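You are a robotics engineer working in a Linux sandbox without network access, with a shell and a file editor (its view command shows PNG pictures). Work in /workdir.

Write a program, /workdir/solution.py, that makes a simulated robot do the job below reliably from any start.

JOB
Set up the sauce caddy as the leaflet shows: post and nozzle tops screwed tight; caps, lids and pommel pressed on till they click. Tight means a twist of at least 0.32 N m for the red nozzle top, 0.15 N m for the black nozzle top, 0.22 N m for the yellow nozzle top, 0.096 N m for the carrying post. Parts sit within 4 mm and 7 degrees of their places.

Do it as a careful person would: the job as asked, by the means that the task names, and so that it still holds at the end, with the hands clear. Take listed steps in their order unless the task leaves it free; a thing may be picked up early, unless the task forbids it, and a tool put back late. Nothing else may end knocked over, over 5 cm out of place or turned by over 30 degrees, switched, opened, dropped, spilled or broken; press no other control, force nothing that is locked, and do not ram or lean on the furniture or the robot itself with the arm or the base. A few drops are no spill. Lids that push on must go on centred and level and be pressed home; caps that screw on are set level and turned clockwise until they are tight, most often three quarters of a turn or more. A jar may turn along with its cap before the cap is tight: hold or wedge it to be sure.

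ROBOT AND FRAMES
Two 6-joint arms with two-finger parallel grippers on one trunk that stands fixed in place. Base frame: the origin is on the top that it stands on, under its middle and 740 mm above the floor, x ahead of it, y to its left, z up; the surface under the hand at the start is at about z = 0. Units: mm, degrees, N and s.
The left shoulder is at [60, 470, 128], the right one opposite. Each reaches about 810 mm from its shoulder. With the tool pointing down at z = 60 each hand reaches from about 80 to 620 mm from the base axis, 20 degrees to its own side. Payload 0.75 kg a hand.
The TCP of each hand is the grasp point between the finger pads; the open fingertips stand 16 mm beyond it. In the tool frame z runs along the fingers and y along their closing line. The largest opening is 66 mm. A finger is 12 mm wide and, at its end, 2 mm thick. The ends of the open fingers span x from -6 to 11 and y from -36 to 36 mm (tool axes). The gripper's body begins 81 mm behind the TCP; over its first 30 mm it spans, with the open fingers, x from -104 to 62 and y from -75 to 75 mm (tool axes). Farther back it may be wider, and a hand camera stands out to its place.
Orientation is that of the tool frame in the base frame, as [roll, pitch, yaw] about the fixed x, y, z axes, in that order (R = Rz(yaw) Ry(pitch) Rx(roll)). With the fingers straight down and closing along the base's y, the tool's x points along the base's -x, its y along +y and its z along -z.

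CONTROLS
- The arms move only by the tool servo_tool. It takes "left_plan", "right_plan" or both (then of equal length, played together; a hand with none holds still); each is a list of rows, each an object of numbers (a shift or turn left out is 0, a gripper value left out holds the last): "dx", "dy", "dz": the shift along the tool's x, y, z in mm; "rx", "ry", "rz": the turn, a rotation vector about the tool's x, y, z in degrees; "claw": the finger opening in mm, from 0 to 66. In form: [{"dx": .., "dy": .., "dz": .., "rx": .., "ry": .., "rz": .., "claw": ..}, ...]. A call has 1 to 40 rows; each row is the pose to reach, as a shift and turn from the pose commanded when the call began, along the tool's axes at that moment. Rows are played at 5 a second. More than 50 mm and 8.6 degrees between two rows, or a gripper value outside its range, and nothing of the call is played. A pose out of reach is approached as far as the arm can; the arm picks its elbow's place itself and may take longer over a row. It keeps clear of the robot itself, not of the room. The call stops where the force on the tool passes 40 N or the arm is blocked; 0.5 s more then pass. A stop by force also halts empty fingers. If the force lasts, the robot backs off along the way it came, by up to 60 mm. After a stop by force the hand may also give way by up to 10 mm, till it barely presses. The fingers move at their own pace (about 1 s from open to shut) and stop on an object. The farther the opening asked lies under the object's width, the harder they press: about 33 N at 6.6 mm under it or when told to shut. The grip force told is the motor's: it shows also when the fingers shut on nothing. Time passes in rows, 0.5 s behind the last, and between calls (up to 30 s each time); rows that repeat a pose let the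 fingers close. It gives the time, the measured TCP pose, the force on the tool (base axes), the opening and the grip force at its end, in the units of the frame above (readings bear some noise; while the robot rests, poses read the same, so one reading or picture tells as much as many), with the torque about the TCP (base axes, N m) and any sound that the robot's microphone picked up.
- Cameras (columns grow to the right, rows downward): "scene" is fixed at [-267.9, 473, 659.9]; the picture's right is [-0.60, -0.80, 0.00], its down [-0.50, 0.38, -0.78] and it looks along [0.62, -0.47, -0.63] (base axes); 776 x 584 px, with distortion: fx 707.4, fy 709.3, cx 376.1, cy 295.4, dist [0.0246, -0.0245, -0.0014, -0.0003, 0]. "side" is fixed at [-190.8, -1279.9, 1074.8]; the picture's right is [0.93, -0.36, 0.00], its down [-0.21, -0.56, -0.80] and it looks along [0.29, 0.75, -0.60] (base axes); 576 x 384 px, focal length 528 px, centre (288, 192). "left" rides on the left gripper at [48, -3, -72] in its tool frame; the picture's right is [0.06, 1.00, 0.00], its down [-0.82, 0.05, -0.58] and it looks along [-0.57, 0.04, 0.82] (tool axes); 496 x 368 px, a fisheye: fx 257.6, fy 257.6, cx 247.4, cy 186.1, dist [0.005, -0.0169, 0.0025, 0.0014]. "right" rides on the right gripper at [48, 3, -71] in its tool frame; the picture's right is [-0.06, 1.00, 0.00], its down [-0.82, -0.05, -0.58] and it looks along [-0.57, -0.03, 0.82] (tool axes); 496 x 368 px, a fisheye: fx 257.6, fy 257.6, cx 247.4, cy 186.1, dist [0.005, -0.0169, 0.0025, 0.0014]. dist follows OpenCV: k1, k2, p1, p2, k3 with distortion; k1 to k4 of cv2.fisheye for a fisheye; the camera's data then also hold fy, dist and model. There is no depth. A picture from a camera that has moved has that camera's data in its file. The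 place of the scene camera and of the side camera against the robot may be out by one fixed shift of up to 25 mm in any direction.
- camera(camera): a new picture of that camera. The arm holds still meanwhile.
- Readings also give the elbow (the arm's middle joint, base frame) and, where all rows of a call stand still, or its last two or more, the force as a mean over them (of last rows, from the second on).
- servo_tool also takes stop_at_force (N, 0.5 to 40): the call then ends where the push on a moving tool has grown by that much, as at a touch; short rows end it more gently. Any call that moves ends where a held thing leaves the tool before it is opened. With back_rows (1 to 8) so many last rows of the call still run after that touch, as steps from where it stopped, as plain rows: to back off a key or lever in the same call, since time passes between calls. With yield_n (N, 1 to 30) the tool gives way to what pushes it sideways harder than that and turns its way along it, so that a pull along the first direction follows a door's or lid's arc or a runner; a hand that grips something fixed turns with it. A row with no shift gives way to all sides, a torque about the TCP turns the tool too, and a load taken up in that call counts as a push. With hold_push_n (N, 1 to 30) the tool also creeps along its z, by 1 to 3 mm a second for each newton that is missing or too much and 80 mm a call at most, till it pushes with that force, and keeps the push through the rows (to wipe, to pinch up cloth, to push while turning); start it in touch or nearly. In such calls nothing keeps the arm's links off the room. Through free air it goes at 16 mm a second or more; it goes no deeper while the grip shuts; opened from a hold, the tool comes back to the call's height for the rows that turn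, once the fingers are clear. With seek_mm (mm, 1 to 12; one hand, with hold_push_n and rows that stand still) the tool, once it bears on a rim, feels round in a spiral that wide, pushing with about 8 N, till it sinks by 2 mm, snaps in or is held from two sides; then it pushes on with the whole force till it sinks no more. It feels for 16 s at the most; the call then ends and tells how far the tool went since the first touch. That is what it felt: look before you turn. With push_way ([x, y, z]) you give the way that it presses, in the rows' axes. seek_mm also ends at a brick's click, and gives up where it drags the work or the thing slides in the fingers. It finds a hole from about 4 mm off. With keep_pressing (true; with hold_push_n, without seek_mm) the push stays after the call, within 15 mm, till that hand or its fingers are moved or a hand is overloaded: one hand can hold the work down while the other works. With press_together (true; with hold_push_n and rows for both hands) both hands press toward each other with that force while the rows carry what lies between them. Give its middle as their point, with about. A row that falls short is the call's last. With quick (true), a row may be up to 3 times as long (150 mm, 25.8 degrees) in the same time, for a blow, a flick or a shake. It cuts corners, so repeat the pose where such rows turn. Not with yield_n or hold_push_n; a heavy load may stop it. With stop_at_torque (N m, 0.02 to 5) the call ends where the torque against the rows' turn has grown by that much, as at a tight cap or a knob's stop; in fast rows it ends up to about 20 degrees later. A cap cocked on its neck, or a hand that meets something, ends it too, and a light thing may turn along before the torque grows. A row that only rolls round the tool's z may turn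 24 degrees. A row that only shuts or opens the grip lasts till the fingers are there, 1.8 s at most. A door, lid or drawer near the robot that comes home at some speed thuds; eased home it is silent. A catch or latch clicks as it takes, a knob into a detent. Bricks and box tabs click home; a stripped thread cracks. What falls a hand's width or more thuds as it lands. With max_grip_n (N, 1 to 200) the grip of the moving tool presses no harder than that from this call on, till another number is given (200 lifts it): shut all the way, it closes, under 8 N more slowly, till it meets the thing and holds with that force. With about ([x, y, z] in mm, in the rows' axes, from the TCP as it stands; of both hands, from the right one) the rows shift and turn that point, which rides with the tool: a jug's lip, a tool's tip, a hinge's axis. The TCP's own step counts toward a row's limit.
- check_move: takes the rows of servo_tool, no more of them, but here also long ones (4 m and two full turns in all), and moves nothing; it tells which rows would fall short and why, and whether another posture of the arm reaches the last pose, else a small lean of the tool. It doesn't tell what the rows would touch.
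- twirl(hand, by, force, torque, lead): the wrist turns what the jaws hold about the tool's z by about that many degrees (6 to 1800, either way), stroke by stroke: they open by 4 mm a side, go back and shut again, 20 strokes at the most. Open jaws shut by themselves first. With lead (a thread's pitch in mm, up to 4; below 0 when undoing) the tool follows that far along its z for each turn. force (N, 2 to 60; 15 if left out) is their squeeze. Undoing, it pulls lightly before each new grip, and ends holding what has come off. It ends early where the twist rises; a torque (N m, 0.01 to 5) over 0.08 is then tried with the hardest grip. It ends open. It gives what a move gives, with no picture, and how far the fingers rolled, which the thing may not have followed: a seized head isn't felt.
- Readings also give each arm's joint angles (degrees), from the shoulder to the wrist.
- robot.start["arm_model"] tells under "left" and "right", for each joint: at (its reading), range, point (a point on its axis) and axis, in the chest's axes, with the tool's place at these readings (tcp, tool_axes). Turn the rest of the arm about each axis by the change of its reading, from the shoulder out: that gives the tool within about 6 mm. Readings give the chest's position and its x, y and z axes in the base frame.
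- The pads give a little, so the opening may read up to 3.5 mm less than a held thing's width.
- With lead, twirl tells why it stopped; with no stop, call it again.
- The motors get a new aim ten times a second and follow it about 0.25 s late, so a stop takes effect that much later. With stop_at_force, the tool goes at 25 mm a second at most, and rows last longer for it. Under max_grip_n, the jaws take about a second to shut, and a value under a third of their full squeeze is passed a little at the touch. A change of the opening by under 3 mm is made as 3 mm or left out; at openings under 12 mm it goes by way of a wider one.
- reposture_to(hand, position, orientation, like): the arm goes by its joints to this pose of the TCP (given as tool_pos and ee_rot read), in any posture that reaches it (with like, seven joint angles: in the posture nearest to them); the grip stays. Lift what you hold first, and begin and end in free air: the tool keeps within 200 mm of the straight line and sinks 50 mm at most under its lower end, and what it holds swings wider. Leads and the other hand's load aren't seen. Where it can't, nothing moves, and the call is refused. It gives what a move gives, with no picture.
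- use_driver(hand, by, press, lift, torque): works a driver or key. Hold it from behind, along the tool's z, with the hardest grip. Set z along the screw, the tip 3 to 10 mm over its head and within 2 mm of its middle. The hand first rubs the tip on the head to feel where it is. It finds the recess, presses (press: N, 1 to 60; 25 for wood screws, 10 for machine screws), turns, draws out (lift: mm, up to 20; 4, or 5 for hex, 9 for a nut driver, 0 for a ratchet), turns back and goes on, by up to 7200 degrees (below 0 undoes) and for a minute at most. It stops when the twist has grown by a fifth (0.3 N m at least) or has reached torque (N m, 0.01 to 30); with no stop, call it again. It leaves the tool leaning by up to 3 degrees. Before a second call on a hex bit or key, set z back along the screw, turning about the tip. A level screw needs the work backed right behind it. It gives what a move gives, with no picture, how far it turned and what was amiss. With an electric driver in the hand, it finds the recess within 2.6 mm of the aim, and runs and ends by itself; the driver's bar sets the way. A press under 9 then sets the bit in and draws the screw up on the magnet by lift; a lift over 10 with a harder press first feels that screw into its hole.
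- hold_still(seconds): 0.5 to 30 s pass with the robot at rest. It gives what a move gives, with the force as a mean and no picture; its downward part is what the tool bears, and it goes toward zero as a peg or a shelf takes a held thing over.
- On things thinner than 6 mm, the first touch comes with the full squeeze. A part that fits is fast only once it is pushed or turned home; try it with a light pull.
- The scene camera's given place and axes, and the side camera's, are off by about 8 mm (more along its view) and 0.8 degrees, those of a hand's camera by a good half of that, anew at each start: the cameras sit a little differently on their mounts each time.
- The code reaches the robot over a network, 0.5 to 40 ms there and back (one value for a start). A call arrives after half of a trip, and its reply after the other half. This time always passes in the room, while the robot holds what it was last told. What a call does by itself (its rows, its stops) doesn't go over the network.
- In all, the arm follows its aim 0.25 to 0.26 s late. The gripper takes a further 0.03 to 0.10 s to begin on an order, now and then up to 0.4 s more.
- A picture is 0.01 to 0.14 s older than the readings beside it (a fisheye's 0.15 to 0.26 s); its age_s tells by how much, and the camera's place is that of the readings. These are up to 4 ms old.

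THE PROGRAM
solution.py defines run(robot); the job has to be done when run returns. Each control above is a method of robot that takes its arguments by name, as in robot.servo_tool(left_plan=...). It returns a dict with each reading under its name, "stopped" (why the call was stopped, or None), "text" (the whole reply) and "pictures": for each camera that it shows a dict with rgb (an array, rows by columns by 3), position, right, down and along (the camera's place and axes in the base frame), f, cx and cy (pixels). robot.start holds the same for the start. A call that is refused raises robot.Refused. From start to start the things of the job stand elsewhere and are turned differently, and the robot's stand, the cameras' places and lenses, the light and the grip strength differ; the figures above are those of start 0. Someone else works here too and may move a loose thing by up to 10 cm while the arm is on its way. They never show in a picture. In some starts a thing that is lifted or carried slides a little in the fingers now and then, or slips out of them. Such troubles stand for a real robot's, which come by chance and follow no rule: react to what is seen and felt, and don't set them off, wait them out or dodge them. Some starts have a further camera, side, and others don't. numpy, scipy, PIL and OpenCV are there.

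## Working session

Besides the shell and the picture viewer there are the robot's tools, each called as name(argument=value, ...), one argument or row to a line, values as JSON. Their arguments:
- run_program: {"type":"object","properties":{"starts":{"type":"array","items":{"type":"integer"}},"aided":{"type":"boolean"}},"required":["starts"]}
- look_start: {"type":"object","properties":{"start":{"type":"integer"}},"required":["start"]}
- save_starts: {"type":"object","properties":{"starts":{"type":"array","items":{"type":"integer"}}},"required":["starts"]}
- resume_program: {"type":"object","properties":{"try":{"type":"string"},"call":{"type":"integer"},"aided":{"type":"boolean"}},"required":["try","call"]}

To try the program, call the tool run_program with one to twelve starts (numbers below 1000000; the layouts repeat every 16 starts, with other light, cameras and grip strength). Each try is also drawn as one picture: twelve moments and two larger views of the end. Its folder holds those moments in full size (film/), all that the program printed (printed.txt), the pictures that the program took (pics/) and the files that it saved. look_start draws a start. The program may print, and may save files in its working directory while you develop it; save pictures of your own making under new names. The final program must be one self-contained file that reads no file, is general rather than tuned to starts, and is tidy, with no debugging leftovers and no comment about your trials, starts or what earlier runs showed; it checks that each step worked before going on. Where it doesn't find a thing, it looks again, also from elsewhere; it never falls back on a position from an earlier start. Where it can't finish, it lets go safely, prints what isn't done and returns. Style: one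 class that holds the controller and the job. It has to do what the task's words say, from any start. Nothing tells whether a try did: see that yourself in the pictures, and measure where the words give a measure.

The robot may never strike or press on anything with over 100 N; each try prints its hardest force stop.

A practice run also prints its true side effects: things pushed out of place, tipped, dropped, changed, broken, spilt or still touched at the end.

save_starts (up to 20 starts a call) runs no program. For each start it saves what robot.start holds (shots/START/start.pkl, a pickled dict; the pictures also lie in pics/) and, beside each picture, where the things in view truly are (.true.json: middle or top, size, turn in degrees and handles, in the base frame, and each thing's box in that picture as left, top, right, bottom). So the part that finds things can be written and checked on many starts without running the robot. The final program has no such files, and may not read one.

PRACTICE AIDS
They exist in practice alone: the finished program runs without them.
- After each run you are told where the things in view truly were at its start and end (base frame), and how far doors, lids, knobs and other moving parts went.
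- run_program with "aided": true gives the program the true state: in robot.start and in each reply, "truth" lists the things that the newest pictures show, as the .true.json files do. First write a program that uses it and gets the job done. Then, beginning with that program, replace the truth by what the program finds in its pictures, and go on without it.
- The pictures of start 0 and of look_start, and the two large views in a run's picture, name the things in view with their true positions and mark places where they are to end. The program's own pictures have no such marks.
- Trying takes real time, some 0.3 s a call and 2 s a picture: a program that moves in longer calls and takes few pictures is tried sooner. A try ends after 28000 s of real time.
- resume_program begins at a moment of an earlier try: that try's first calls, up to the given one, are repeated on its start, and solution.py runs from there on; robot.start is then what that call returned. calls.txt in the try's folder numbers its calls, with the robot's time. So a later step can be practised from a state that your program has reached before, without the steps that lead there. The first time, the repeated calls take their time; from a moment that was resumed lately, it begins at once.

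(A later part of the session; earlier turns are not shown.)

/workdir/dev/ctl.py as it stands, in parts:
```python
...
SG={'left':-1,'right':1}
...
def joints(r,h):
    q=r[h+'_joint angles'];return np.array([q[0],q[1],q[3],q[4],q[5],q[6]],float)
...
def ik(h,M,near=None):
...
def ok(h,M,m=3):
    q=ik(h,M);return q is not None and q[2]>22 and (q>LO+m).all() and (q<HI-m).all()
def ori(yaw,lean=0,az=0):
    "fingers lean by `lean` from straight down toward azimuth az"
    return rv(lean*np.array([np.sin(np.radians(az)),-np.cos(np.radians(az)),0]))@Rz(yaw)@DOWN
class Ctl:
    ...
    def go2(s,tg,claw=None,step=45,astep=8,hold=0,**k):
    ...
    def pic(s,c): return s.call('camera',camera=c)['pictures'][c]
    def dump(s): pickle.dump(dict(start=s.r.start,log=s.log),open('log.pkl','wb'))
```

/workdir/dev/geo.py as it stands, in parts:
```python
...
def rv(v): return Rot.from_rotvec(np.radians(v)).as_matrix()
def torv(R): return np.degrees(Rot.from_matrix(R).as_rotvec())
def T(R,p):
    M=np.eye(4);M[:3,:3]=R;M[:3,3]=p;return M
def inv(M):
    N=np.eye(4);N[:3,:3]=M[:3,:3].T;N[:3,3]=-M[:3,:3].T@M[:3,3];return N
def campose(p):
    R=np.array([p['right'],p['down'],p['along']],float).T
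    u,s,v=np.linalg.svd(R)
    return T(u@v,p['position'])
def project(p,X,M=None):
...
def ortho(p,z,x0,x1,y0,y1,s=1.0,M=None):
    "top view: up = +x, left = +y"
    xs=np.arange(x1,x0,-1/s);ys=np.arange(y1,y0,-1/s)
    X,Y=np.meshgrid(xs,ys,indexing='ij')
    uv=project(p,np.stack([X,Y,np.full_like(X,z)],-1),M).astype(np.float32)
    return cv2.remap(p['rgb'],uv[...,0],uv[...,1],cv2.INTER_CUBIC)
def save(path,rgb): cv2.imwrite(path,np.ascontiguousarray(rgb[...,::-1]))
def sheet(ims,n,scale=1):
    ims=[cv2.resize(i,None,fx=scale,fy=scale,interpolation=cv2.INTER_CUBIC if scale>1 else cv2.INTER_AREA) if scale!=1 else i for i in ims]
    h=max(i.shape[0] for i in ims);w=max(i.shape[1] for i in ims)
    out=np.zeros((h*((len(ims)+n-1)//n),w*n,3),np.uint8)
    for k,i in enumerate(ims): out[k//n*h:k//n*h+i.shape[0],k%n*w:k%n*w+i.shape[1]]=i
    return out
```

```bash
cd /workdir; ls runs; tail -qn1 runs/*/printed.txt | cut -c1-100
```

```text
002_start4
003_start4
004_start10
004_start4
{'stopped': None, 'text': "left hand would fall short: row 1 (row 1: the arm would meet the robot's 
real 1798394317.509075 1798394542.9415777
real 1798394315.087868 1798394545.8314693
```

```bash
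cd /workdir/dev
python3 -c "
from geo import *
for st in (4,10):
  L=pickle.load(open(f'../runs/004_start{st}/log.pkl','rb'))['log']
  R=[e['r']['pictures']['right']['rgb'] for e in L if e['name']=='camera' and 'right' in e['r']['pictures']]
  Lf=[e['r']['pictures']['left']['rgb'] for e in L if e['name']=='camera' and 'left' in e['r']['pictures']]
  print(len(R),len(Lf))
  if st==4: A=[R[12],R[16]]
  else: A+=[Lf[12],Lf[-1]]
save('../tmp/a.png',sheet(A,2,1.6))
"
```

```text
22 22
22 22
```

View /workdir/tmp/a.png

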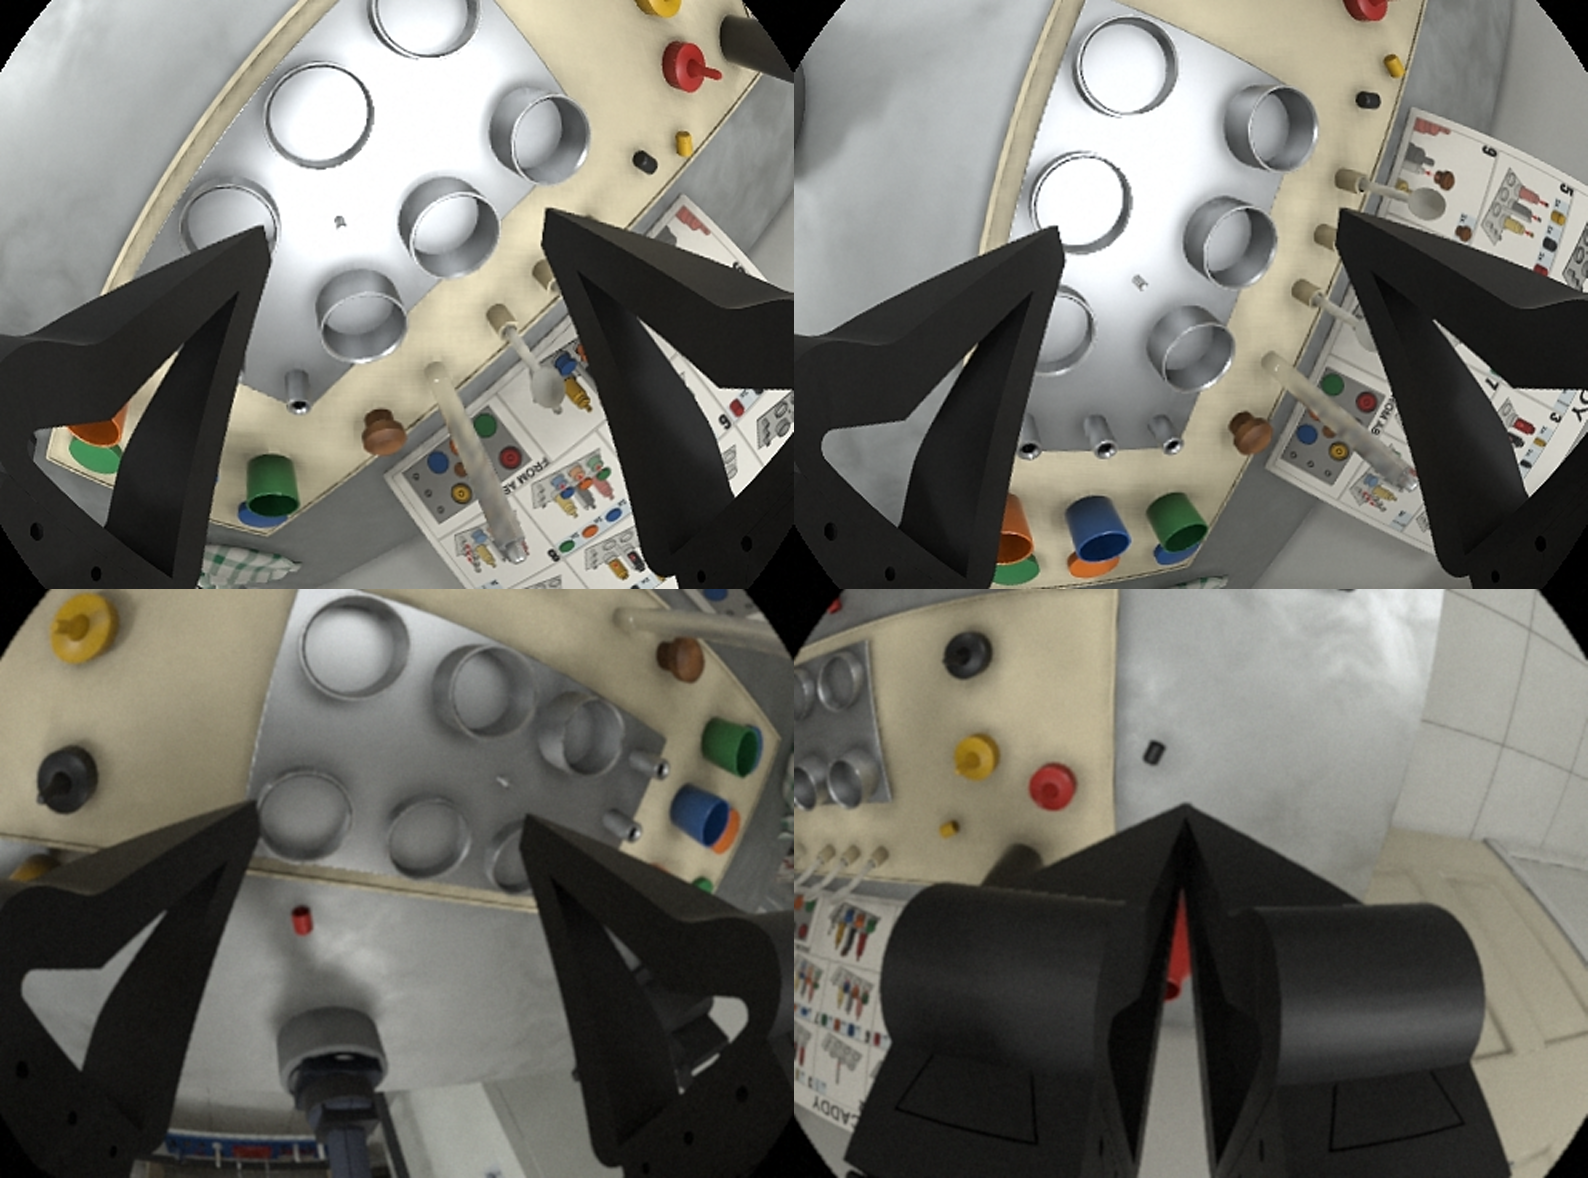

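```bash
cd /workdir/dev; cat > edge.py <<'EOF'
from ctl import *
ANG=np.linspace(0,2*np.pi,40,endpoint=False);UC=np.c_[np.cos(ANG),np.sin(ANG)]
def lathe(prof,x=0,y=0,z=0): return np.vstack([np.c_[UC*r+[x,y],np.full(len(UC),z+h)] for r,h in prof])
def box(x0,x1,y0,y1,z0,z1): return np.array([[x,y,z] for x in(x0,x1) for y in(y0,y1) for z in(z0,z1)],float)
def hull(V,C,axis=None,px=3.0,f=257.6):
    "outline samples (i,j,t) of convex V seen from C"
    D=V-C;a=D.mean(0) if axis is None else np.array(axis,float);a=a/np.linalg.norm(a)
    u=np.cross(a,[.3,.9,.2]);u/=np.linalg.norm(u);v=np.cross(a,u)
    w=D@a
    if w.min()<=1: return None
    P=np.c_[D@u,D@v]/w[:,None]
    I=cv2.convexHull((P*1000).astype(np.float32),returnPoints=False)[:,0];J=np.roll(I,-1)
    N=D/np.linalg.norm(D,axis=1)[:,None];ln=np.linalg.norm(N[I]-N[J],axis=1)*f
    cum=np.r_[0,np.cumsum(ln)];s=np.arange(px/2,cum[-1],px);k=np.searchsorted(cum,s)-1
    return I[k],J[k],(s-cum[k])/ln[k]
def pts(V,h): return V[h[0]]*(1-h[2])[:,None]+V[h[1]]*h[2][:,None]
def normals(p,M,V,h):
    X=pts(V,h);t=V[h[1]]-V[h[0]];t/=np.linalg.norm(t,axis=1)[:,None]
    uv=project(p,X,M);d=project(p,X+t*.1,M)-uv;d/=np.linalg.norm(d,axis=1)[:,None]+1e-12
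    return X,uv,np.c_[d[:,1],-d[:,0]]
def search(F,valid,uv,n,L,thr):
    s=np.arange(-L-2,L+2.01,.5);g=(uv[:,None]+s[None,:,None]*n[:,None]).astype(np.float32)
    pr=cv2.remap(F,g[...,0],g[...,1],cv2.INTER_LINEAR);va=cv2.remap(valid,g[...,0],g[...,1],cv2.INTER_NEAREST)>0
    d=(pr[:,:-8]+pr[:,1:-7]+pr[:,2:-6]+.6*pr[:,3:-5]-.6*pr[:,5:-3]-pr[:,6:-2]-pr[:,7:-1]-pr[:,8:])/3.6
    d=np.where(va[:,:-8]&va[:,8:],d,0);s=s[4:-4]
    k=np.argmax(d*np.exp(-.5*(s/(L*1.2))**2),1);i=np.arange(len(k))
    for _ in range(2):
        k=np.clip(k,1,len(s)-2);k=k+(d[i,k+1]>d[i,k]).astype(int)-(d[i,k-1]>d[i,k]).astype(int)
    good=(k>0)&(k<len(s)-1);k=np.clip(k,1,len(s)-2)
    a,b,c=d[i,k-1],d[i,k],d[i,k+1];off=s[k]+.25*np.clip((a-c)/(a-2*b+c-1e-9),-2,2)
    return off,good&(b>thr)&(a>0)&(c>0)
def feats(p):
    I=cv2.GaussianBlur(p['rgb'].astype(np.float32),(0,0),.5);R,G,B=I[...,0],I[...,1],I[...,2]
    y=(R+G)/2-B
    return dict(tray=y,plate=-y,green=G-R,blue=B-R,orange=R-G,red=R-G,yellow=y,black=-(R+G+B)/6)
def validmask(p):
    I=cv2.GaussianBlur(p['rgb'],(0,0),1).astype(int)
    dark=((I.max(2)<62)&(np.ptp(I,axis=2)<16)).astype(np.uint8)
    if p.get('model')=='fisheye':
        n,lab,st,_=cv2.connectedComponentsWithStats(dark);big=np.zeros_like(dark)
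        for k in range(1,n):
            x,y,w,h,a=st[k]
            if a>60 and (x==0 or y==0 or x+w==dark.shape[1] or y+h==dark.shape[0]): big[lab==k]=1
        dark=big
    v=1-cv2.dilate(dark,np.ones((5,5),np.uint8));v[:2]=v[-2:]=0;v[:,:2]=v[:,-2:]=0
    return v
def step(M,d):
    "d: shift, then turn (deg) about the camera centre, base axes"
    return T(rv(d[3:])@M[:3,:3],M[:3,3]+d[:3])
def draw(p,M,curves,k=1.6,col=(255,0,255),im=None):
    if im is None: im=cv2.resize(p['rgb'],None,fx=k,fy=k,interpolation=cv2.INTER_CUBIC)
    for X in curves:
        for u in (project(p,X,M)+.5)*k-.5:
            if abs(u).max()<5000: cv2.circle(im,(int(u[0]*16),int(u[1]*16)),8,col,-1,cv2.LINE_AA,4)
    return im
EOF
cat > ba.py <<'EOF'
from edge import *
import scipy.sparse as sp
def load(st,run):
    L=pickle.load(open(f'../runs/{run}/log.pkl','rb'))['log'];out=[]
    for e in L:
        if e['name']=='camera':
            for c,p in e['r']['pictures'].items():
                if c in SG and e['last'][c+'_finger_gap']>60: out.append(dict(st=st,h=c,p=p,last=e['last'],cmd=e['cmd'][c],M=campose(p),F=feats(p),va=validmask(p)))
    tr=json.load(open(f'../shots/{st}/pics/000_scene.true.json'))['things']
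    return out,{t['name']:t['centre'] for t in tr}
names='px0 px1 py0 py1 pz tx0 tx1 ty0 ty1 tz potr0 potr1 nozr nozh'.split()
P0=np.array([203,371,-205,95,13,192,465,-432,335,12,24,24.7,20,14.])
def world(P,tr):
    W=[('plate',box(*P[0:4],9,P[4]),1),('tray',box(*P[5:9],0,P[9]),1)]
    for c in('green','blue','orange'): W.append((c,lathe([(P[10],0),(P[11],44)],*tr[c+' relish pot'][:2],9),0))
    for c in('red','yellow','black'): W.append((c,lathe([(P[12],0),(P[12],P[13])],*tr[c+' nozzle top'][:2],9),0))
    return W
def obs(v,P,L):
    O=[]
    for k,(c,V,big) in enumerate(world(P,TR[v['st']])):
        h=hull(V,v['M'][:3,3],[0,0,-1] if big else None,px=4 if big else 3)
        if h is None: continue
        X,uv,n=normals(v['p'],v['M'],V,h)
        off,g=search(v['F'][c],v['va'],uv,n,L,8 if big else 15)
        g&=(X-v['M'][:3,3])@v['M'][:3,2]>0
        if g.sum()>4: O.append((k,tuple(a[g] for a in h),uv[g]+n[g]*off[g,None],n[g]))
    return O
def res(v,M,W,O): return np.concatenate([((project(v['p'],pts(W[k][1],h),M)-u)*n).sum(1) for k,h,u,n in O])
if __name__=='__main__':
    V=[];TR={}
    for st in(4,10):
        a,TR[st]=load(st,f'004_start{st}');V+=a
    P=P0.copy()
    for it,L in enumerate([20,20,20,14,14,10,10,7,7,5,5,4,4,3,3,3,3]):
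        H=np.diag(np.full(len(P),1e-1 if it>2 else 1e6));g=np.zeros(len(P));keep=[];allr=[]
        Ws={st:[world(P+.01*np.eye(len(P))[j],TR[st]) for j in range(len(P))] for st in TR}
        for v in V:
            O=obs(v,P,L);W=world(P,TR[v['st']]);r=res(v,v['M'],W,O)
            A=np.array([(res(v,step(v['M'],.01*e),W,O)-r)/.01 for e in np.eye(6)]).T
            B=np.array([(res(v,v['M'],w,O)-r)/.01 for w in Ws[v['st']]]).T
            w=1/(1+(r/(L/4))**2)**2/(L/4)**2;N=campose(v['p']);cur=np.r_[v['M'][:3,3]-N[:3,3],torv(v['M'][:3,:3]@N[:3,:3].T)]
            pri=np.diag(1/np.array([6,6,6,2,2,2.])**2)*3
            AA=np.linalg.inv(A.T@(A*w[:,None])+pri);AB=A.T@(B*w[:,None]);Ar=A.T@(w*r)+pri@cur
            H+=B.T@(B*w[:,None])-AB.T@AA@AB;g+=B.T@(w*r)-AB.T@AA@Ar;keep.append((AA,AB,Ar));allr.append(r);v['cov']=AA;v['n']=len(r);v['med']=np.median(abs(r))
        dP=-np.linalg.solve(H,g);P+=dP
        for v,(AA,AB,Ar) in zip(V,keep): v['M']=step(v['M'],-AA@(Ar+AB@dP))
    print(np.median(abs(np.concatenate(allr))),dict(zip(names,P.round(1).tolist())))
    for v in V[:40]:
        N=campose(v['p']);E=v['M']@inv(N);tcp=np.array(v['last'][v['h']+'_tool_pos'])
        print(v['st'],v['h'][0],(v['M'][:3,3]-N[:3,3]).round(1),torv(E[:3,:3]).round(1),(E[:3,:3]@tcp+E[:3,3]-tcp).round(1),v['n'],round(v['med'],2))
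    pickle.dump((P,[{k:x for k,x in v.items() if k not in('F','va')} for v in V]),open('ba.pkl','wb'))
    save('../tmp/a.png',sheet([draw(v['p'],v['M'],[pts(X,hull(X,v['M'][:3,3],[0,0,-1] if b else None,px=5)) for c,X,b in world(P,TR[v['st']]) if hull(X,v['M'][:3,3],[0,0,-1] if b else None) is not None],1.3) for v in (V[5],V[31],V[50],V[70])],2))
EOF
time python3 ba.py
```

```text
0.1640816777898506 {'px0': 192.6, 'px1': 361.5, 'py0': -201.8, 'py1': 101.1, 'pz': 13.7, 'tx0': 177.1, 'tx1': 467.2, 'ty0': -441.2, 'ty1': 339.6, 'tz': 10.6, 'potr0': 22.5, 'potr1': 24.9, 'nozr': 19.5, 'nozh': 13.7}
4 l [-3.9  0.   0.5] [-0.9  1.5 -2.7] [-5.7 -3.2 -0.7] 200 0.18
4 r [1.3 2.5 0.3] [1.  1.1 1.5] [-0.1  4.9 -0.6] 271 0.2
4 l [-3.4 -1.3 -1.2] [-1.1  1.7 -2.3] [-3.6 -2.7 -2.1] 184 0.13
4 l [ 2.9 -0.1 -2.7] [-0.7  1.4 -2.6] [ 1.8  1.1 -1.7] 298 0.13
4 l [ 2.9  4.2 -3.5] [-0.1  1.2 -2.7] [-0.6  5.3 -2.9] 284 0.11
4 l [-1.9  4.   0. ] [ 0.1  2.2 -2.8] [-4.3  1.9 -1.7] 405 0.11
4 l [-5.4  1.7 -1.5] [-0.6  1.9 -2.5] [-7.1 -0.9 -3. ] 235 0.15
4 l [ 2.   2.7 -5.2] [-0.4  0.8 -2.2] [ 0.   3.5 -4.6] 353 0.2
4 l [ 2.3  0.6 -2.9] [-0.5  0.7 -2.3] [ 1.   1.4 -2.3] 396 0.14
4 l [-3.3  5.2 -3.6] [ 0.   0.9 -2.4] [-6.2  3.7 -4.2] 319 0.19
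4 l [-3.   2.8  0. ] [-0.3  2.1 -2.6] [-5.   0.4 -1.7] 268 0.12
4 l [ 2.7 -0.1 -3.3] [-0.8  1.3 -2.1] [ 1.5  0.6 -2.4] 246 0.11
4 l [-1.2  5.3 -0.3] [ 0.5  2.  -2.5] [-4.6  4.1 -1.9] 291 0.12
4 l [ 3.9  1.7 -2.8] [-0.2  0.6 -2.2] [ 2.   3.  -2.3] 362 0.15
4 l [ 1.1  1.4 -3.8] [ 1.3  1.5 -1.9] [ 0.2  1.  -4.8] 246 0.09
4 l [ 4.4  1.1 -3. ] [ 0.9  0.5 -1.8] [ 3.4  2.9 -3. ] 413 0.11
4 l [ 2.1  3.3 -3.2] [ 0.1  0.8 -2.1] [-1.   3.7 -3.2] 277 0.14
4 l [-1.2  4.9 -0.3] [ 0.2  2.  -2.6] [-4.5  3.1 -1.9] 337 0.1
4 l [ 4.6  1.7 -2. ] [-0.5 -0.  -1.9] [ 3.   2.8 -1.6] 321 0.13
4 l [ 4.6  1.8 -2.1] [-0.4 -0.  -1.5] [ 3.5  2.5 -1.8] 308 0.18
4 r [ 3.  -0.6 -3.4] [0.7 2.3 1.2] [-0.9  0.4 -2.9] 343 0.14
4 r [ 1.1 -6.2 -5. ] [-0.6  1.3  0.4] [-0.3 -6.5 -6.1] 259 0.09
4 r [ 3.7 -0.8 -3.6] [0.4 2.4 1.4] [-0.4 -0.4 -3.2] 258 0.1
4 r [-1.3  1.2 -2.3] [0.8 1.1 0.8] [-3.2  1.5 -1. ] 330 0.15
4 r [ 4.5 -2.2 -2.9] [0.7 2.2 1.7] [ 0.5 -0.9 -3. ] 272 0.09
4 r [ 0.5  1.2 -1.7] [0.6 1.3 0.9] [-1.6  1.2 -0.3] 244 0.14
4 r [-1.4  0.2 -4.5] [0.1 2.2 1.2] [-4.4 -0.7 -2.6] 322 0.09
4 r [ 3.4 -2.6 -2.7] [0.7 1.8 1.1] [ 0.7 -1.2 -3.2] 243 0.12
4 r [ 4.4 -2.7 -2.7] [0.7 2.3 1.4] [ 0.6 -1.3 -3. ] 250 0.11
4 r [-2.6 -0.8 -4.4] [0.  2.1 1.2] [-5.  -1.8 -2.7] 296 0.11
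4 r [-0.2  1.1 -4.2] [-0.2  1.8  0.7] [-2.8  0.4 -3.3] 282 0.13
4 r [ 1.1 -6.6 -3.4] [-0.1  1.7  0.8] [-0.6 -6.1 -4.7] 302 0.1
4 r [ 0.9  0.3 -4.4] [0.4 2.2 1.3] [-2.6  0.  -2.9] 257 0.09
4 r [ 0.4  1.5 -3. ] [0.  1.7 0.7] [-2.1  1.2 -2. ] 274 0.12
4 r [ 1.4 -6.9 -1.2] [0.5 2.1 1. ] [-0.7 -5.7 -2.7] 247 0.1
4 r [ 1.3 -6.5 -6. ] [-0.8  1.2  0.3] [-0.1 -7.1 -6.7] 289 0.15
4 r [-0.6  0.9 -4.5] [0.5 2.2 1. ] [-3.9  0.8 -2.7] 287 0.13
4 r [ 4.2 -0.2 -2.9] [-0.3  2.1  0.8] [ 1.  -0.4 -3.3] 225 0.1
10 l [-1.5 -1.7  2.4] [ 0.1 -0.8  1. ] [-0.5 -0.8  3. ] 195 0.22
10 r [-14.3   0.9   0.8] [ 2.4 -0.7 -1.5] [-13.5   2.8   1.3] 286 0.28
real	0m11.900s
user	0m11.594s
sys	0m0.529s
```

View /workdir/tmp/a.png

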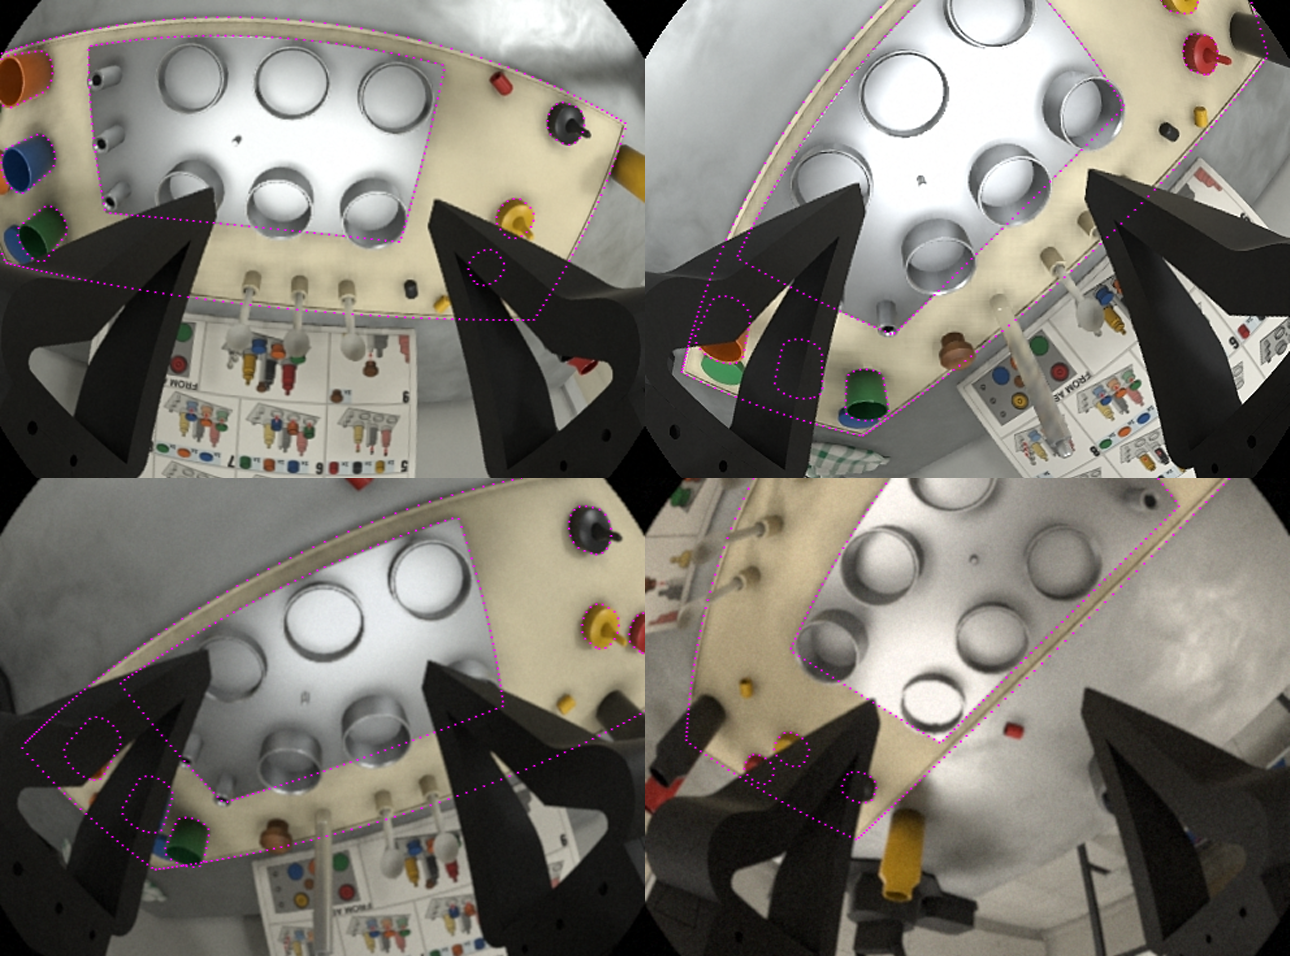

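```bash
cd /workdir/dev; cat > t3.py <<'EOF'
from edge import *
from scipy.optimize import least_squares
np.set_printoptions(suppress=True,linewidth=170)
P,V=pickle.load(open('ba.pkl','rb'))
def frames(h,q):
    s=SG[h];o=[];R=Rz(s*q[0]);p=np.array([60,-470*s,128.]);o.append((p,s*R[:,2]));o.append((p,R[:,1]))
    R=R@Ry(q[1]);p=p+R@[59.55,0,300];o.append((p,R[:,1]));R=R@Ry(q[2]);o.append((p,s*R[:,2]));p=p+R@[0,0,300]
    R=R@Rz(s*q[3]);o.append((p,R[:,1]));R=R@Ry(q[4]);o.append((p,s*R[:,2]));R=R@Rz(s*q[5]);return o,T(R,p+R@[0,0,200])
def grav(h,q):
    o,M=frames(h,q);ms=[(1,.8,(o[1][0]+o[2][0])/2+(o[2][0]-o[1][0])*.2),(2,.8,(o[2][0]+o[4][0])/2),(4,.9,M[:3,3]-110*M[:3,2]-8*M[:3,0])]
    t=np.zeros(6)
    for j in range(6):
        for k,m,c in ms:
            if k>=j or k==4: t[j]+=np.cross(c-o[j][0],[0,0,-9.81*m])@o[j][1]/1000
    return t
for st in(4,10):
  for h in SG:
    S=[v for v in V if v['st']==st and v['h']==h][1:]
    for i,v in enumerate(S):
        v['q']=joints(v['last'],h);v['g']=grav(h,v['q']);v['N']=T(rpy(v['last'][h+'_ee_rot']),v['last'][h+'_tool_pos']);v['q']=ik(h,v['N']);v['W']=np.linalg.cholesky(np.linalg.inv(v['cov']*.3+np.diag([.2,.2,.2,.05,.05,.05])**2)).T
        v['dir']=np.sign(v['q']-S[i-1]['q']) if i else np.zeros(6)
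    X=inv(S[0]['N'])@campose(S[0]['p'])
    for name,sg in dict(off=[2]*6+[0]*18,grav=[2]*6+[1]*6+[0]*12,gs=[2]*6+[1]*6+[1]*6+[0]*6,dir=[2]*6+[1]*6+[0]*6+[1]*6).items():
        sg=np.array([4,4,4,.6,.6,.6]+sg+[1,1,1],float)
        def err(x):
            x=x*sg;o=[]
            for v in S:
                M=fk(h,v['q']+x[6:12]+x[12:18]*v['g']+x[18:24]*np.tanh(v['g']/.05)+x[24:30]*v['dir'])@T(rv(x[3:6]),x[:3])@X
                o.append(np.r_[M[:3,3]+x[30:]-v['M'][:3,3],torv(M[:3,:3]@v['M'][:3,:3].T)])
            return np.array(o)
        r=least_squares(lambda x:np.r_[np.concatenate([v['W']@e for v,e in zip(S,err(x))]),x],np.zeros(len(sg)),loss='soft_l1',f_scale=2)
        x=r.x*sg;print(st,h,name,round(r.cost),'rms',np.sqrt((err(r.x)**2).mean(0)).round(2),'cam',x[:6].round(1),'off',x[6:12].round(1),'g',x[12:18].round(2),x[18:30][sg[18:30]>0].round(2),x[30:].round(1))
EOF
time python3 t3.py
```

```text
4 left off 95 rms [0.5  0.61 0.51 0.11 0.11 0.05] cam [ 3.8  0.2  0.8 -0.3  0.4  0.2] off [-0.6 -0.3  0.2  1.7  0.5 -2.9] g [-0.  0.  0. -0. -0. -0.] [] [ 1.6  0.3 -2.2]
4 left grav 81 rms [0.49 0.57 0.46 0.09 0.09 0.05] cam [ 3.8  0.3  1.5 -0.3  0.4  0.2] off [-0.5 -0.8 -0.6  1.6  0.5 -2.9] g [-0.    0.04  0.29 -0.11  0.08  0.69] [] [ 2.3 -0.3 -2. ]
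4 left gs 77 rms [0.48 0.56 0.45 0.09 0.09 0.04] cam [ 3.7  0.3  1.6 -0.3  0.3  0.2] off [-0.6 -0.6 -0.3  1.7  0.5 -2.9] g [-0.    0.03  0.23 -0.12 -0.25 -0.02] [ 0.   -0.15 -0.08  0.01  0.09  0.08] [ 2.3 -0.3 -1.6]
4 left dir 76 rms [0.5  0.57 0.45 0.08 0.09 0.04] cam [ 3.8  0.3  1.4 -0.3  0.3  0.2] off [-0.6 -0.7 -0.8  1.7  0.5 -2.9] g [-0.    0.03  0.34 -0.16  0.14  0.53] [-0.01  0.01 -0.01 -0.03  0.02  0.  ] [ 2.2 -0.4 -2. ]
4 right off 43 rms [0.42 0.31 0.27 0.07 0.09 0.04] cam [-2.6 -1.1  2.6 -0.2 -0.1 -0.1] off [-0.7  0.  -0.1  2.1  0.6 -1.7] g [ 0. -0. -0.  0.  0. -0.] [] [ 1.1 -2.  -0.7]
4 right grav 42 rms [0.43 0.3  0.26 0.06 0.09 0.04] cam [-2.6 -1.1  2.5 -0.2 -0.1 -0.1] off [-0.7 -0.  -0.6  2.1  0.6 -1.7] g [ 0.    0.01  0.12 -0.05 -0.14 -0.13] [] [ 1.2 -2.  -0.9]
4 right gs 42 rms [0.45 0.3  0.26 0.06 0.08 0.04] cam [-2.6 -1.1  2.5 -0.2 -0.1 -0.1] off [-0.7 -0.  -0.5  2.1  0.6 -1.7] g [-0.    0.01  0.13 -0.22 -0.1  -0.02] [-0.   -0.   -0.12  0.03 -0.02  0.  ] [ 1.  -2.  -0.8]
4 right dir 40 rms [0.43 0.29 0.21 0.07 0.08 0.04] cam [-2.6 -1.1  2.6 -0.2 -0.1 -0.1] off [-0.7  0.1 -1.   2.1  0.6 -1.7] g [ 0.   -0.01  0.22 -0.06 -0.24 -0.21] [-0.    0.02 -0.   -0.01 -0.01  0.  ] [ 1.1 -2.  -0.8]
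10 left off 81 rms [0.52 0.53 0.5  0.07 0.12 0.06] cam [-0.5  3.  -1.7 -0.1  0.1 -0.1] off [ 0.1 -0.1  0.2 -0.1 -1.3  0.9] g [-0.  0.  0. -0. -0. -0.] [] [-3.9 -0.6 -0.7]
10 left grav 70 rms [0.53 0.47 0.44 0.06 0.12 0.06] cam [-0.5  3.  -1.2 -0.1  0.1 -0.1] off [ 0.1 -0.6 -0.1 -0.1 -1.3  0.9] g [-0.    0.03  0.15  0.18 -0.18  0.67] [] [-2.9 -1.4 -0.6]
10 left gs 70 rms [0.52 0.47 0.44 0.07 0.12 0.06] cam [-0.5  3.  -1.2 -0.1  0.1 -0.1] off [ 0.1 -0.5 -0.  -0.1 -1.4  0.9] g [ 0.    0.03  0.15  0.06 -0.29 -0.  ] [ 0.   -0.11 -0.    0.02  0.02  0.1 ] [-2.8 -1.4 -0.4]
10 left dir 67 rms [0.53 0.48 0.42 0.06 0.11 0.06] cam [-0.5  3.  -1.1 -0.1  0.1 -0.1] off [ 0.1 -0.5 -0.4 -0.1 -1.3  0.9] g [-0.    0.03  0.23  0.18 -0.25  0.27] [-0.01  0.04  0.04 -0.02  0.02  0.01] [-3.  -1.4 -0.7]
10 right off 122 rms [0.92 0.57 0.45 0.13 0.21 0.06] cam [11.7 -2.6  0.3 -0.   0.3  0.1] off [-0.7  0.2  0.   2.1 -2.   0.9] g [ 0. -0.  0. -0.  0.  0.] [] [-7.4 -3.1  0.2]
10 right grav 118 rms [0.97 0.58 0.44 0.13 0.22 0.06] cam [11.8 -2.7 -0.  -0.   0.3  0.1] off [-0.6 -0.1  0.1  2.1 -2.   0.9] g [-0.    0.02  0.02 -0.14 -0.16 -0.37] [] [-6.9 -2.5 -0.5]
10 right gs 118 rms [0.97 0.57 0.44 0.13 0.22 0.06] cam [11.7 -2.6  0.  -0.   0.3  0.1] off [-0.6 -0.1  0.1  2.1 -2.   0.9] g [-0.    0.02  0.01 -0.12 -0.21 -0.04] [ 0.   -0.02  0.02  0.01  0.02 -0.05] [-6.9 -2.5 -0.6]
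10 right dir 117 rms [0.94 0.58 0.44 0.13 0.22 0.06] cam [11.7 -2.7  0.1 -0.   0.3  0.1] off [-0.6 -0.1  0.   2.1 -2.   0.9] g [ 0.    0.02  0.02 -0.3  -0.3  -0.34] [ 0.    0.    0.01 -0.03 -0.01  0.01] [-7.1 -2.7 -0.3]
real	0m17.270s
user	0m16.801s
sys	0m0.127s
```

```bash
cd /workdir/dev
cat > t4.py <<'EOF'
from edge import *
P,V=pickle.load(open('ba.pkl','rb'))
S=[v for v in V if v['st']==4 and v['n']>240]
def med(z,x0,x1,y0,y1,s):
    st=[]
    for v in S:
        p=dict(v['p']);I=p['rgb'].astype(np.float32);va=validmask(p);p['rgb']=np.dstack([I,va*1.]).astype(np.float32)
        o=ortho(p,z,x0,x1,y0,y1,s,v['M']);o[o[...,3]<.99]=np.nan;st.append(o[...,:3])
    im=np.nan_to_num(np.nanmedian(st,0)).clip(0,255).astype(np.uint8).copy()
    for x in range(int(np.ceil(x0/10))*10,int(x1),10):
        for y in range(int(np.ceil(y0/10))*10,int(y1),10): cv2.circle(im,(int((y1-y)*s),int((x1-x)*s)),1 if (x%50 or y%50) else 2,(255,0,255),-1)
    cv2.putText(im,f'z{z} x{x1} y{y1}',(2,12),0,.45,(255,0,0),1);return im
# ridge score of circles
def ridge(x,y,z,r):
    sc=[]
    for v in S:
        G=v.setdefault('G',cv2.cvtColor(v['p']['rgb'],cv2.COLOR_RGB2GRAY).astype(np.float32));va=v.setdefault('va',validmask(v['p']))
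        a=[]
        for d in(-1.6,0,1.6):
            u=project(v['p'],lathe([(r+d,0)],x,y,z),v['M']).astype(np.float32)[None];a.append(cv2.remap(G,u[...,0],u[...,1],cv2.INTER_LINEAR)[0])
        m=cv2.remap(va,u[...,0],u[...,1],cv2.INTER_NEAREST)[0]>0
        sc+=list(np.clip(np.minimum(a[1]-a[0],a[1]-a[2]),0,30)[m])
    return np.mean(sc)
from scipy.optimize import minimize
for x,y,z in[(327,65,40),(327,-13,40),(327,-91,40),(227,65,28),(227,-13,28),(227,-91,28)]:
    b=max(((ridge(x+a,y+b,z+c,r),x+a,y+b,z+c,r) for a in(-2,0,2) for b in(-6,-4,-2,0,2) for c in(-3,0,3) for r in(26,28)))
    o=minimize(lambda k:-ridge(*k),b[1:],method='Nelder-Mead',options=dict(xatol=.05,initial_simplex=np.array(b[1:])+np.vstack([np.zeros(4),np.eye(4)])));print(o.x.round(1),round(o.fun,1))
save('../tmp/a.png',np.vstack([sheet([med(z,180,470,-220,110,2.4) for z in(13,43)],2),sheet([med(z,210,345,-195,-140,2.4)[:,:] for z in(36,39,42,45,48,51)]+[med(z,262,292,-65,-35,4.4) for z in(14,17,20,23,26,29)],12)]))
EOF
python3 t4.py 2>&1 | grep -v -i warn
```

```text
Still running in the background as job /tmp/bash_jobs.1000/87248eee19ee (pid 1392).
```

View /workdir/tmp/a.png

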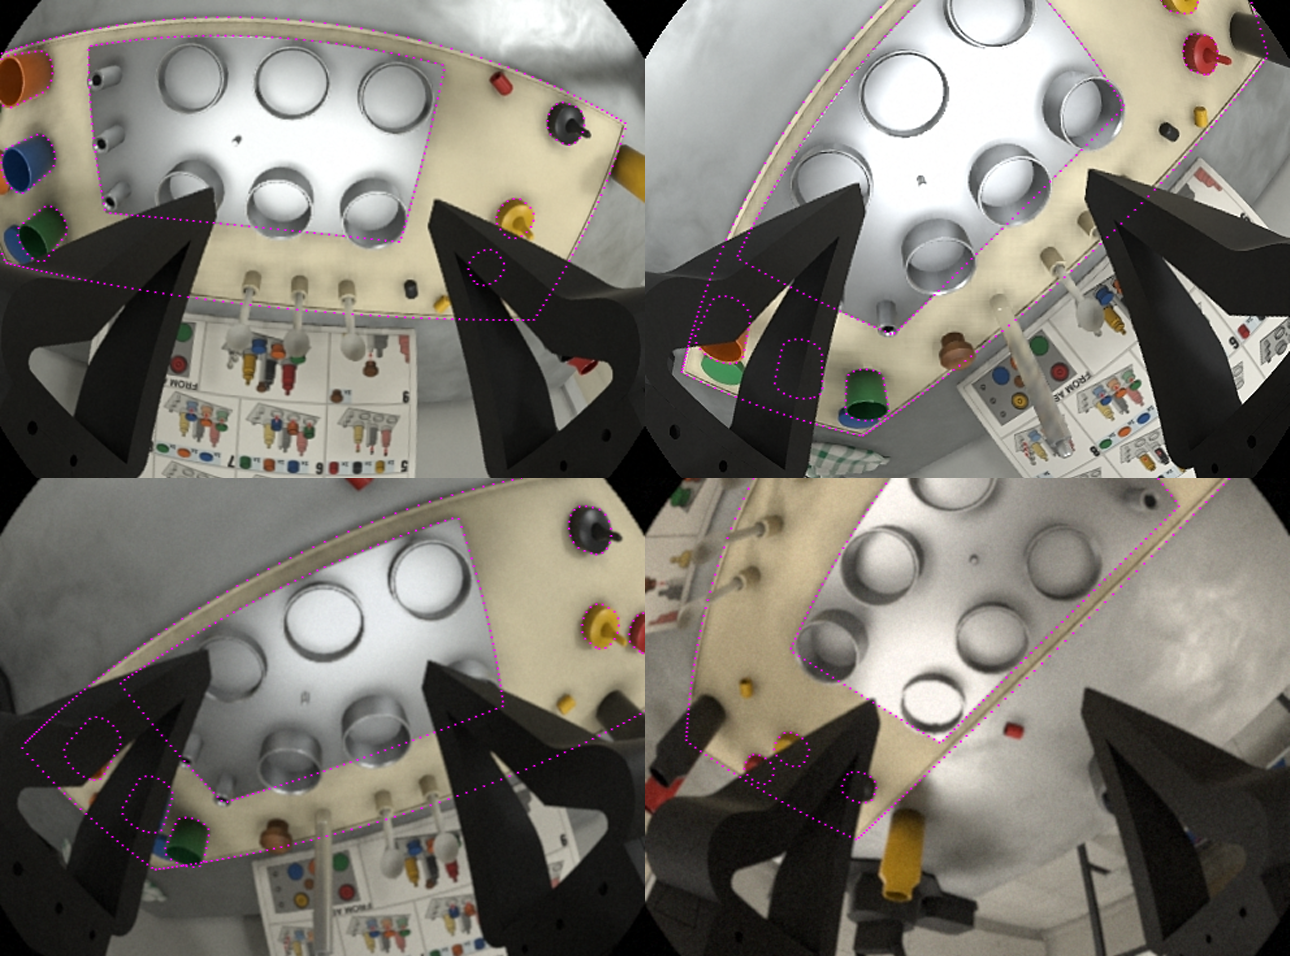

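```bash
kill -- -$(cat /tmp/bash_jobs.1000/87248eee19ee/pid); cd /workdir/dev; python3 - <<'EOF'
s=open('t4.py').read()
s=s.replace("G=v.setdefault('G',cv2.cvtColor(v['p']['rgb'],cv2.COLOR_RGB2GRAY).astype(np.float32));va=v.setdefault('va',validmask(v['p']))","G,va=v['G'],v['va']")
s=s.replace("def med(","for v in S: v['G']=cv2.cvtColor(v['p']['rgb'],cv2.COLOR_RGB2GRAY).astype(np.float32);v['va']=validmask(v['p'])\ndef med(")
s=s[:s.index("save('../tmp/a.png'")]+"save('../tmp/a.png',sheet([med(z,180,470,-220,110,2.2) for z in(13,42)],2));save('../tmp/b.png',sheet([med(z,210,345,-190,-150,3) for z in(36,39,42,45,48)]+[med(z,262,292,-65,-35,4) for z in(14,17,20,23,26)],10))\n"
open('t4.py','w').write(s)
EOF
time timeout 200 python3 t4.py 2>&1 | grep -v -i warn
```

```text
[326.9  64.8  41.9  27.4] -6.9
[327.  -15.3  42.2  27.3] -9.5
[327.2 -95.2  40.7  27.2] -8.5
[227.   64.7  28.1  28.4] -9.0
[226.9 -15.3  27.8  28.3] -7.4
[226.9 -95.3  27.8  28.3] -8.5
real	0m20.704s
user	0m19.213s
sys	0m2.350s
```

View /workdir/tmp/a.png

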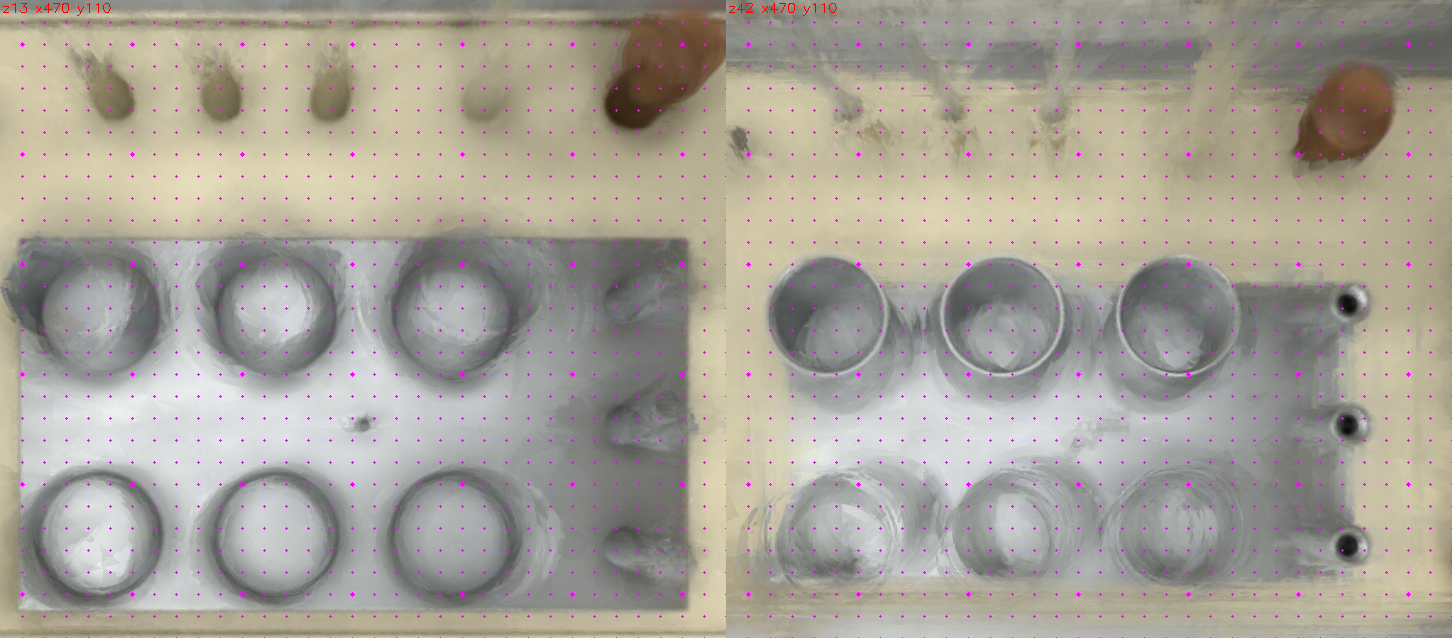

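View /workdir/tmp/b.png

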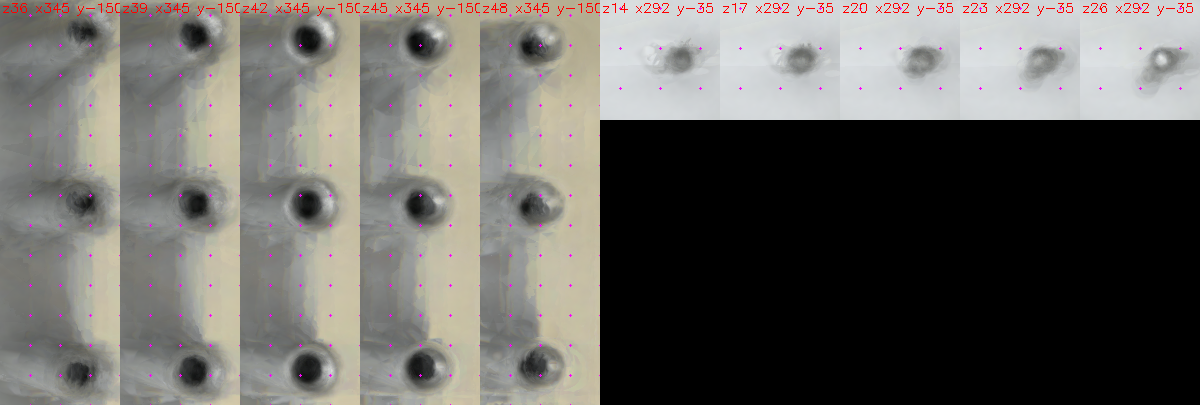

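```bash
cd /workdir/dev
cat > ../solution.py <<'EOF'
import sys; sys.path.insert(0,'/workdir/dev')
from ctl import *
def run(robot):
    c=Ctl(robot); sys.stdout=open('out.txt','w')
    park={h:T(ori(0),[260,-SG[h]*400,260]) for h in SG}
    c.go2(park,hold=2)
    def v(h,yaw,lean,az,p,pic=True):
        M=T(ori(yaw,lean,az),p)
        if not ok(h,M): print('unreachable',h,p,ik(h,M)); return
        c.go2({h:M},hold=2)
        if pic: c.pic(h)
    v('right',30,30,40,[300,-200,200],0)
    v('right',35,35,40,[330,-190,150])
    v('right',35,35,40,[335,-190,90])
    v('right',20,35,30,[345,-205,75])
    v('right',20,35,30,[300,-205,130],0)
    v('right',40,35,50,[340,-60,130],0)
    v('right',40,35,50,[360,-50,90])
    v('right',40,35,50,[300,-60,130],0)
    v('right',60,20,60,[250,-105,70])
    v('right',60,20,60,[250,-225,100])
    v('right',0,20,20,[250,-225,200],0)
    v('right',-10,35,0,[230,-365,150],0)
    v('right',-10,35,0,[255,-365,55])
    v('right',0,0,0,[255,-365,230],0)
    v('right',0,15,30,[380,-180,260],0)
    v('right',10,30,30,[450,-170,170])
    v('right',0,15,30,[380,-180,260],0)
    v('right',0,0,0,[260,-200,260],0)
    v('left',-90,30,-60,[260,140,200])
    c.pic('right')
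    v('right',90,40,70,[260,-130,200]); c.pic('left')
    v('right',90,40,70,[260,-200,260],0)
    c.go2({'right':park['right']})
    v('left',0,30,-30,[300,130,200],0)
    v('left',0,30,-30,[365,140,60])
    v('left',0,30,-30,[300,130,160],0)
    v('left',0,30,-30,[250,225,160],0)
    v('left',-5,30,-30,[260,225,75])
    v('left',20,30,-10,[300,250,170],0)
    v('left',20,30,-10,[320,260,120])
    v('left',0,30,-30,[350,80,220],0)
    v('left',0,30,-30,[440,60,170])
    v('left',0,30,-30,[430,50,260])
    v('left',0,0,-30,[300,200,260],0)
    c.dump()
EOF
```

```text
(no output)
```

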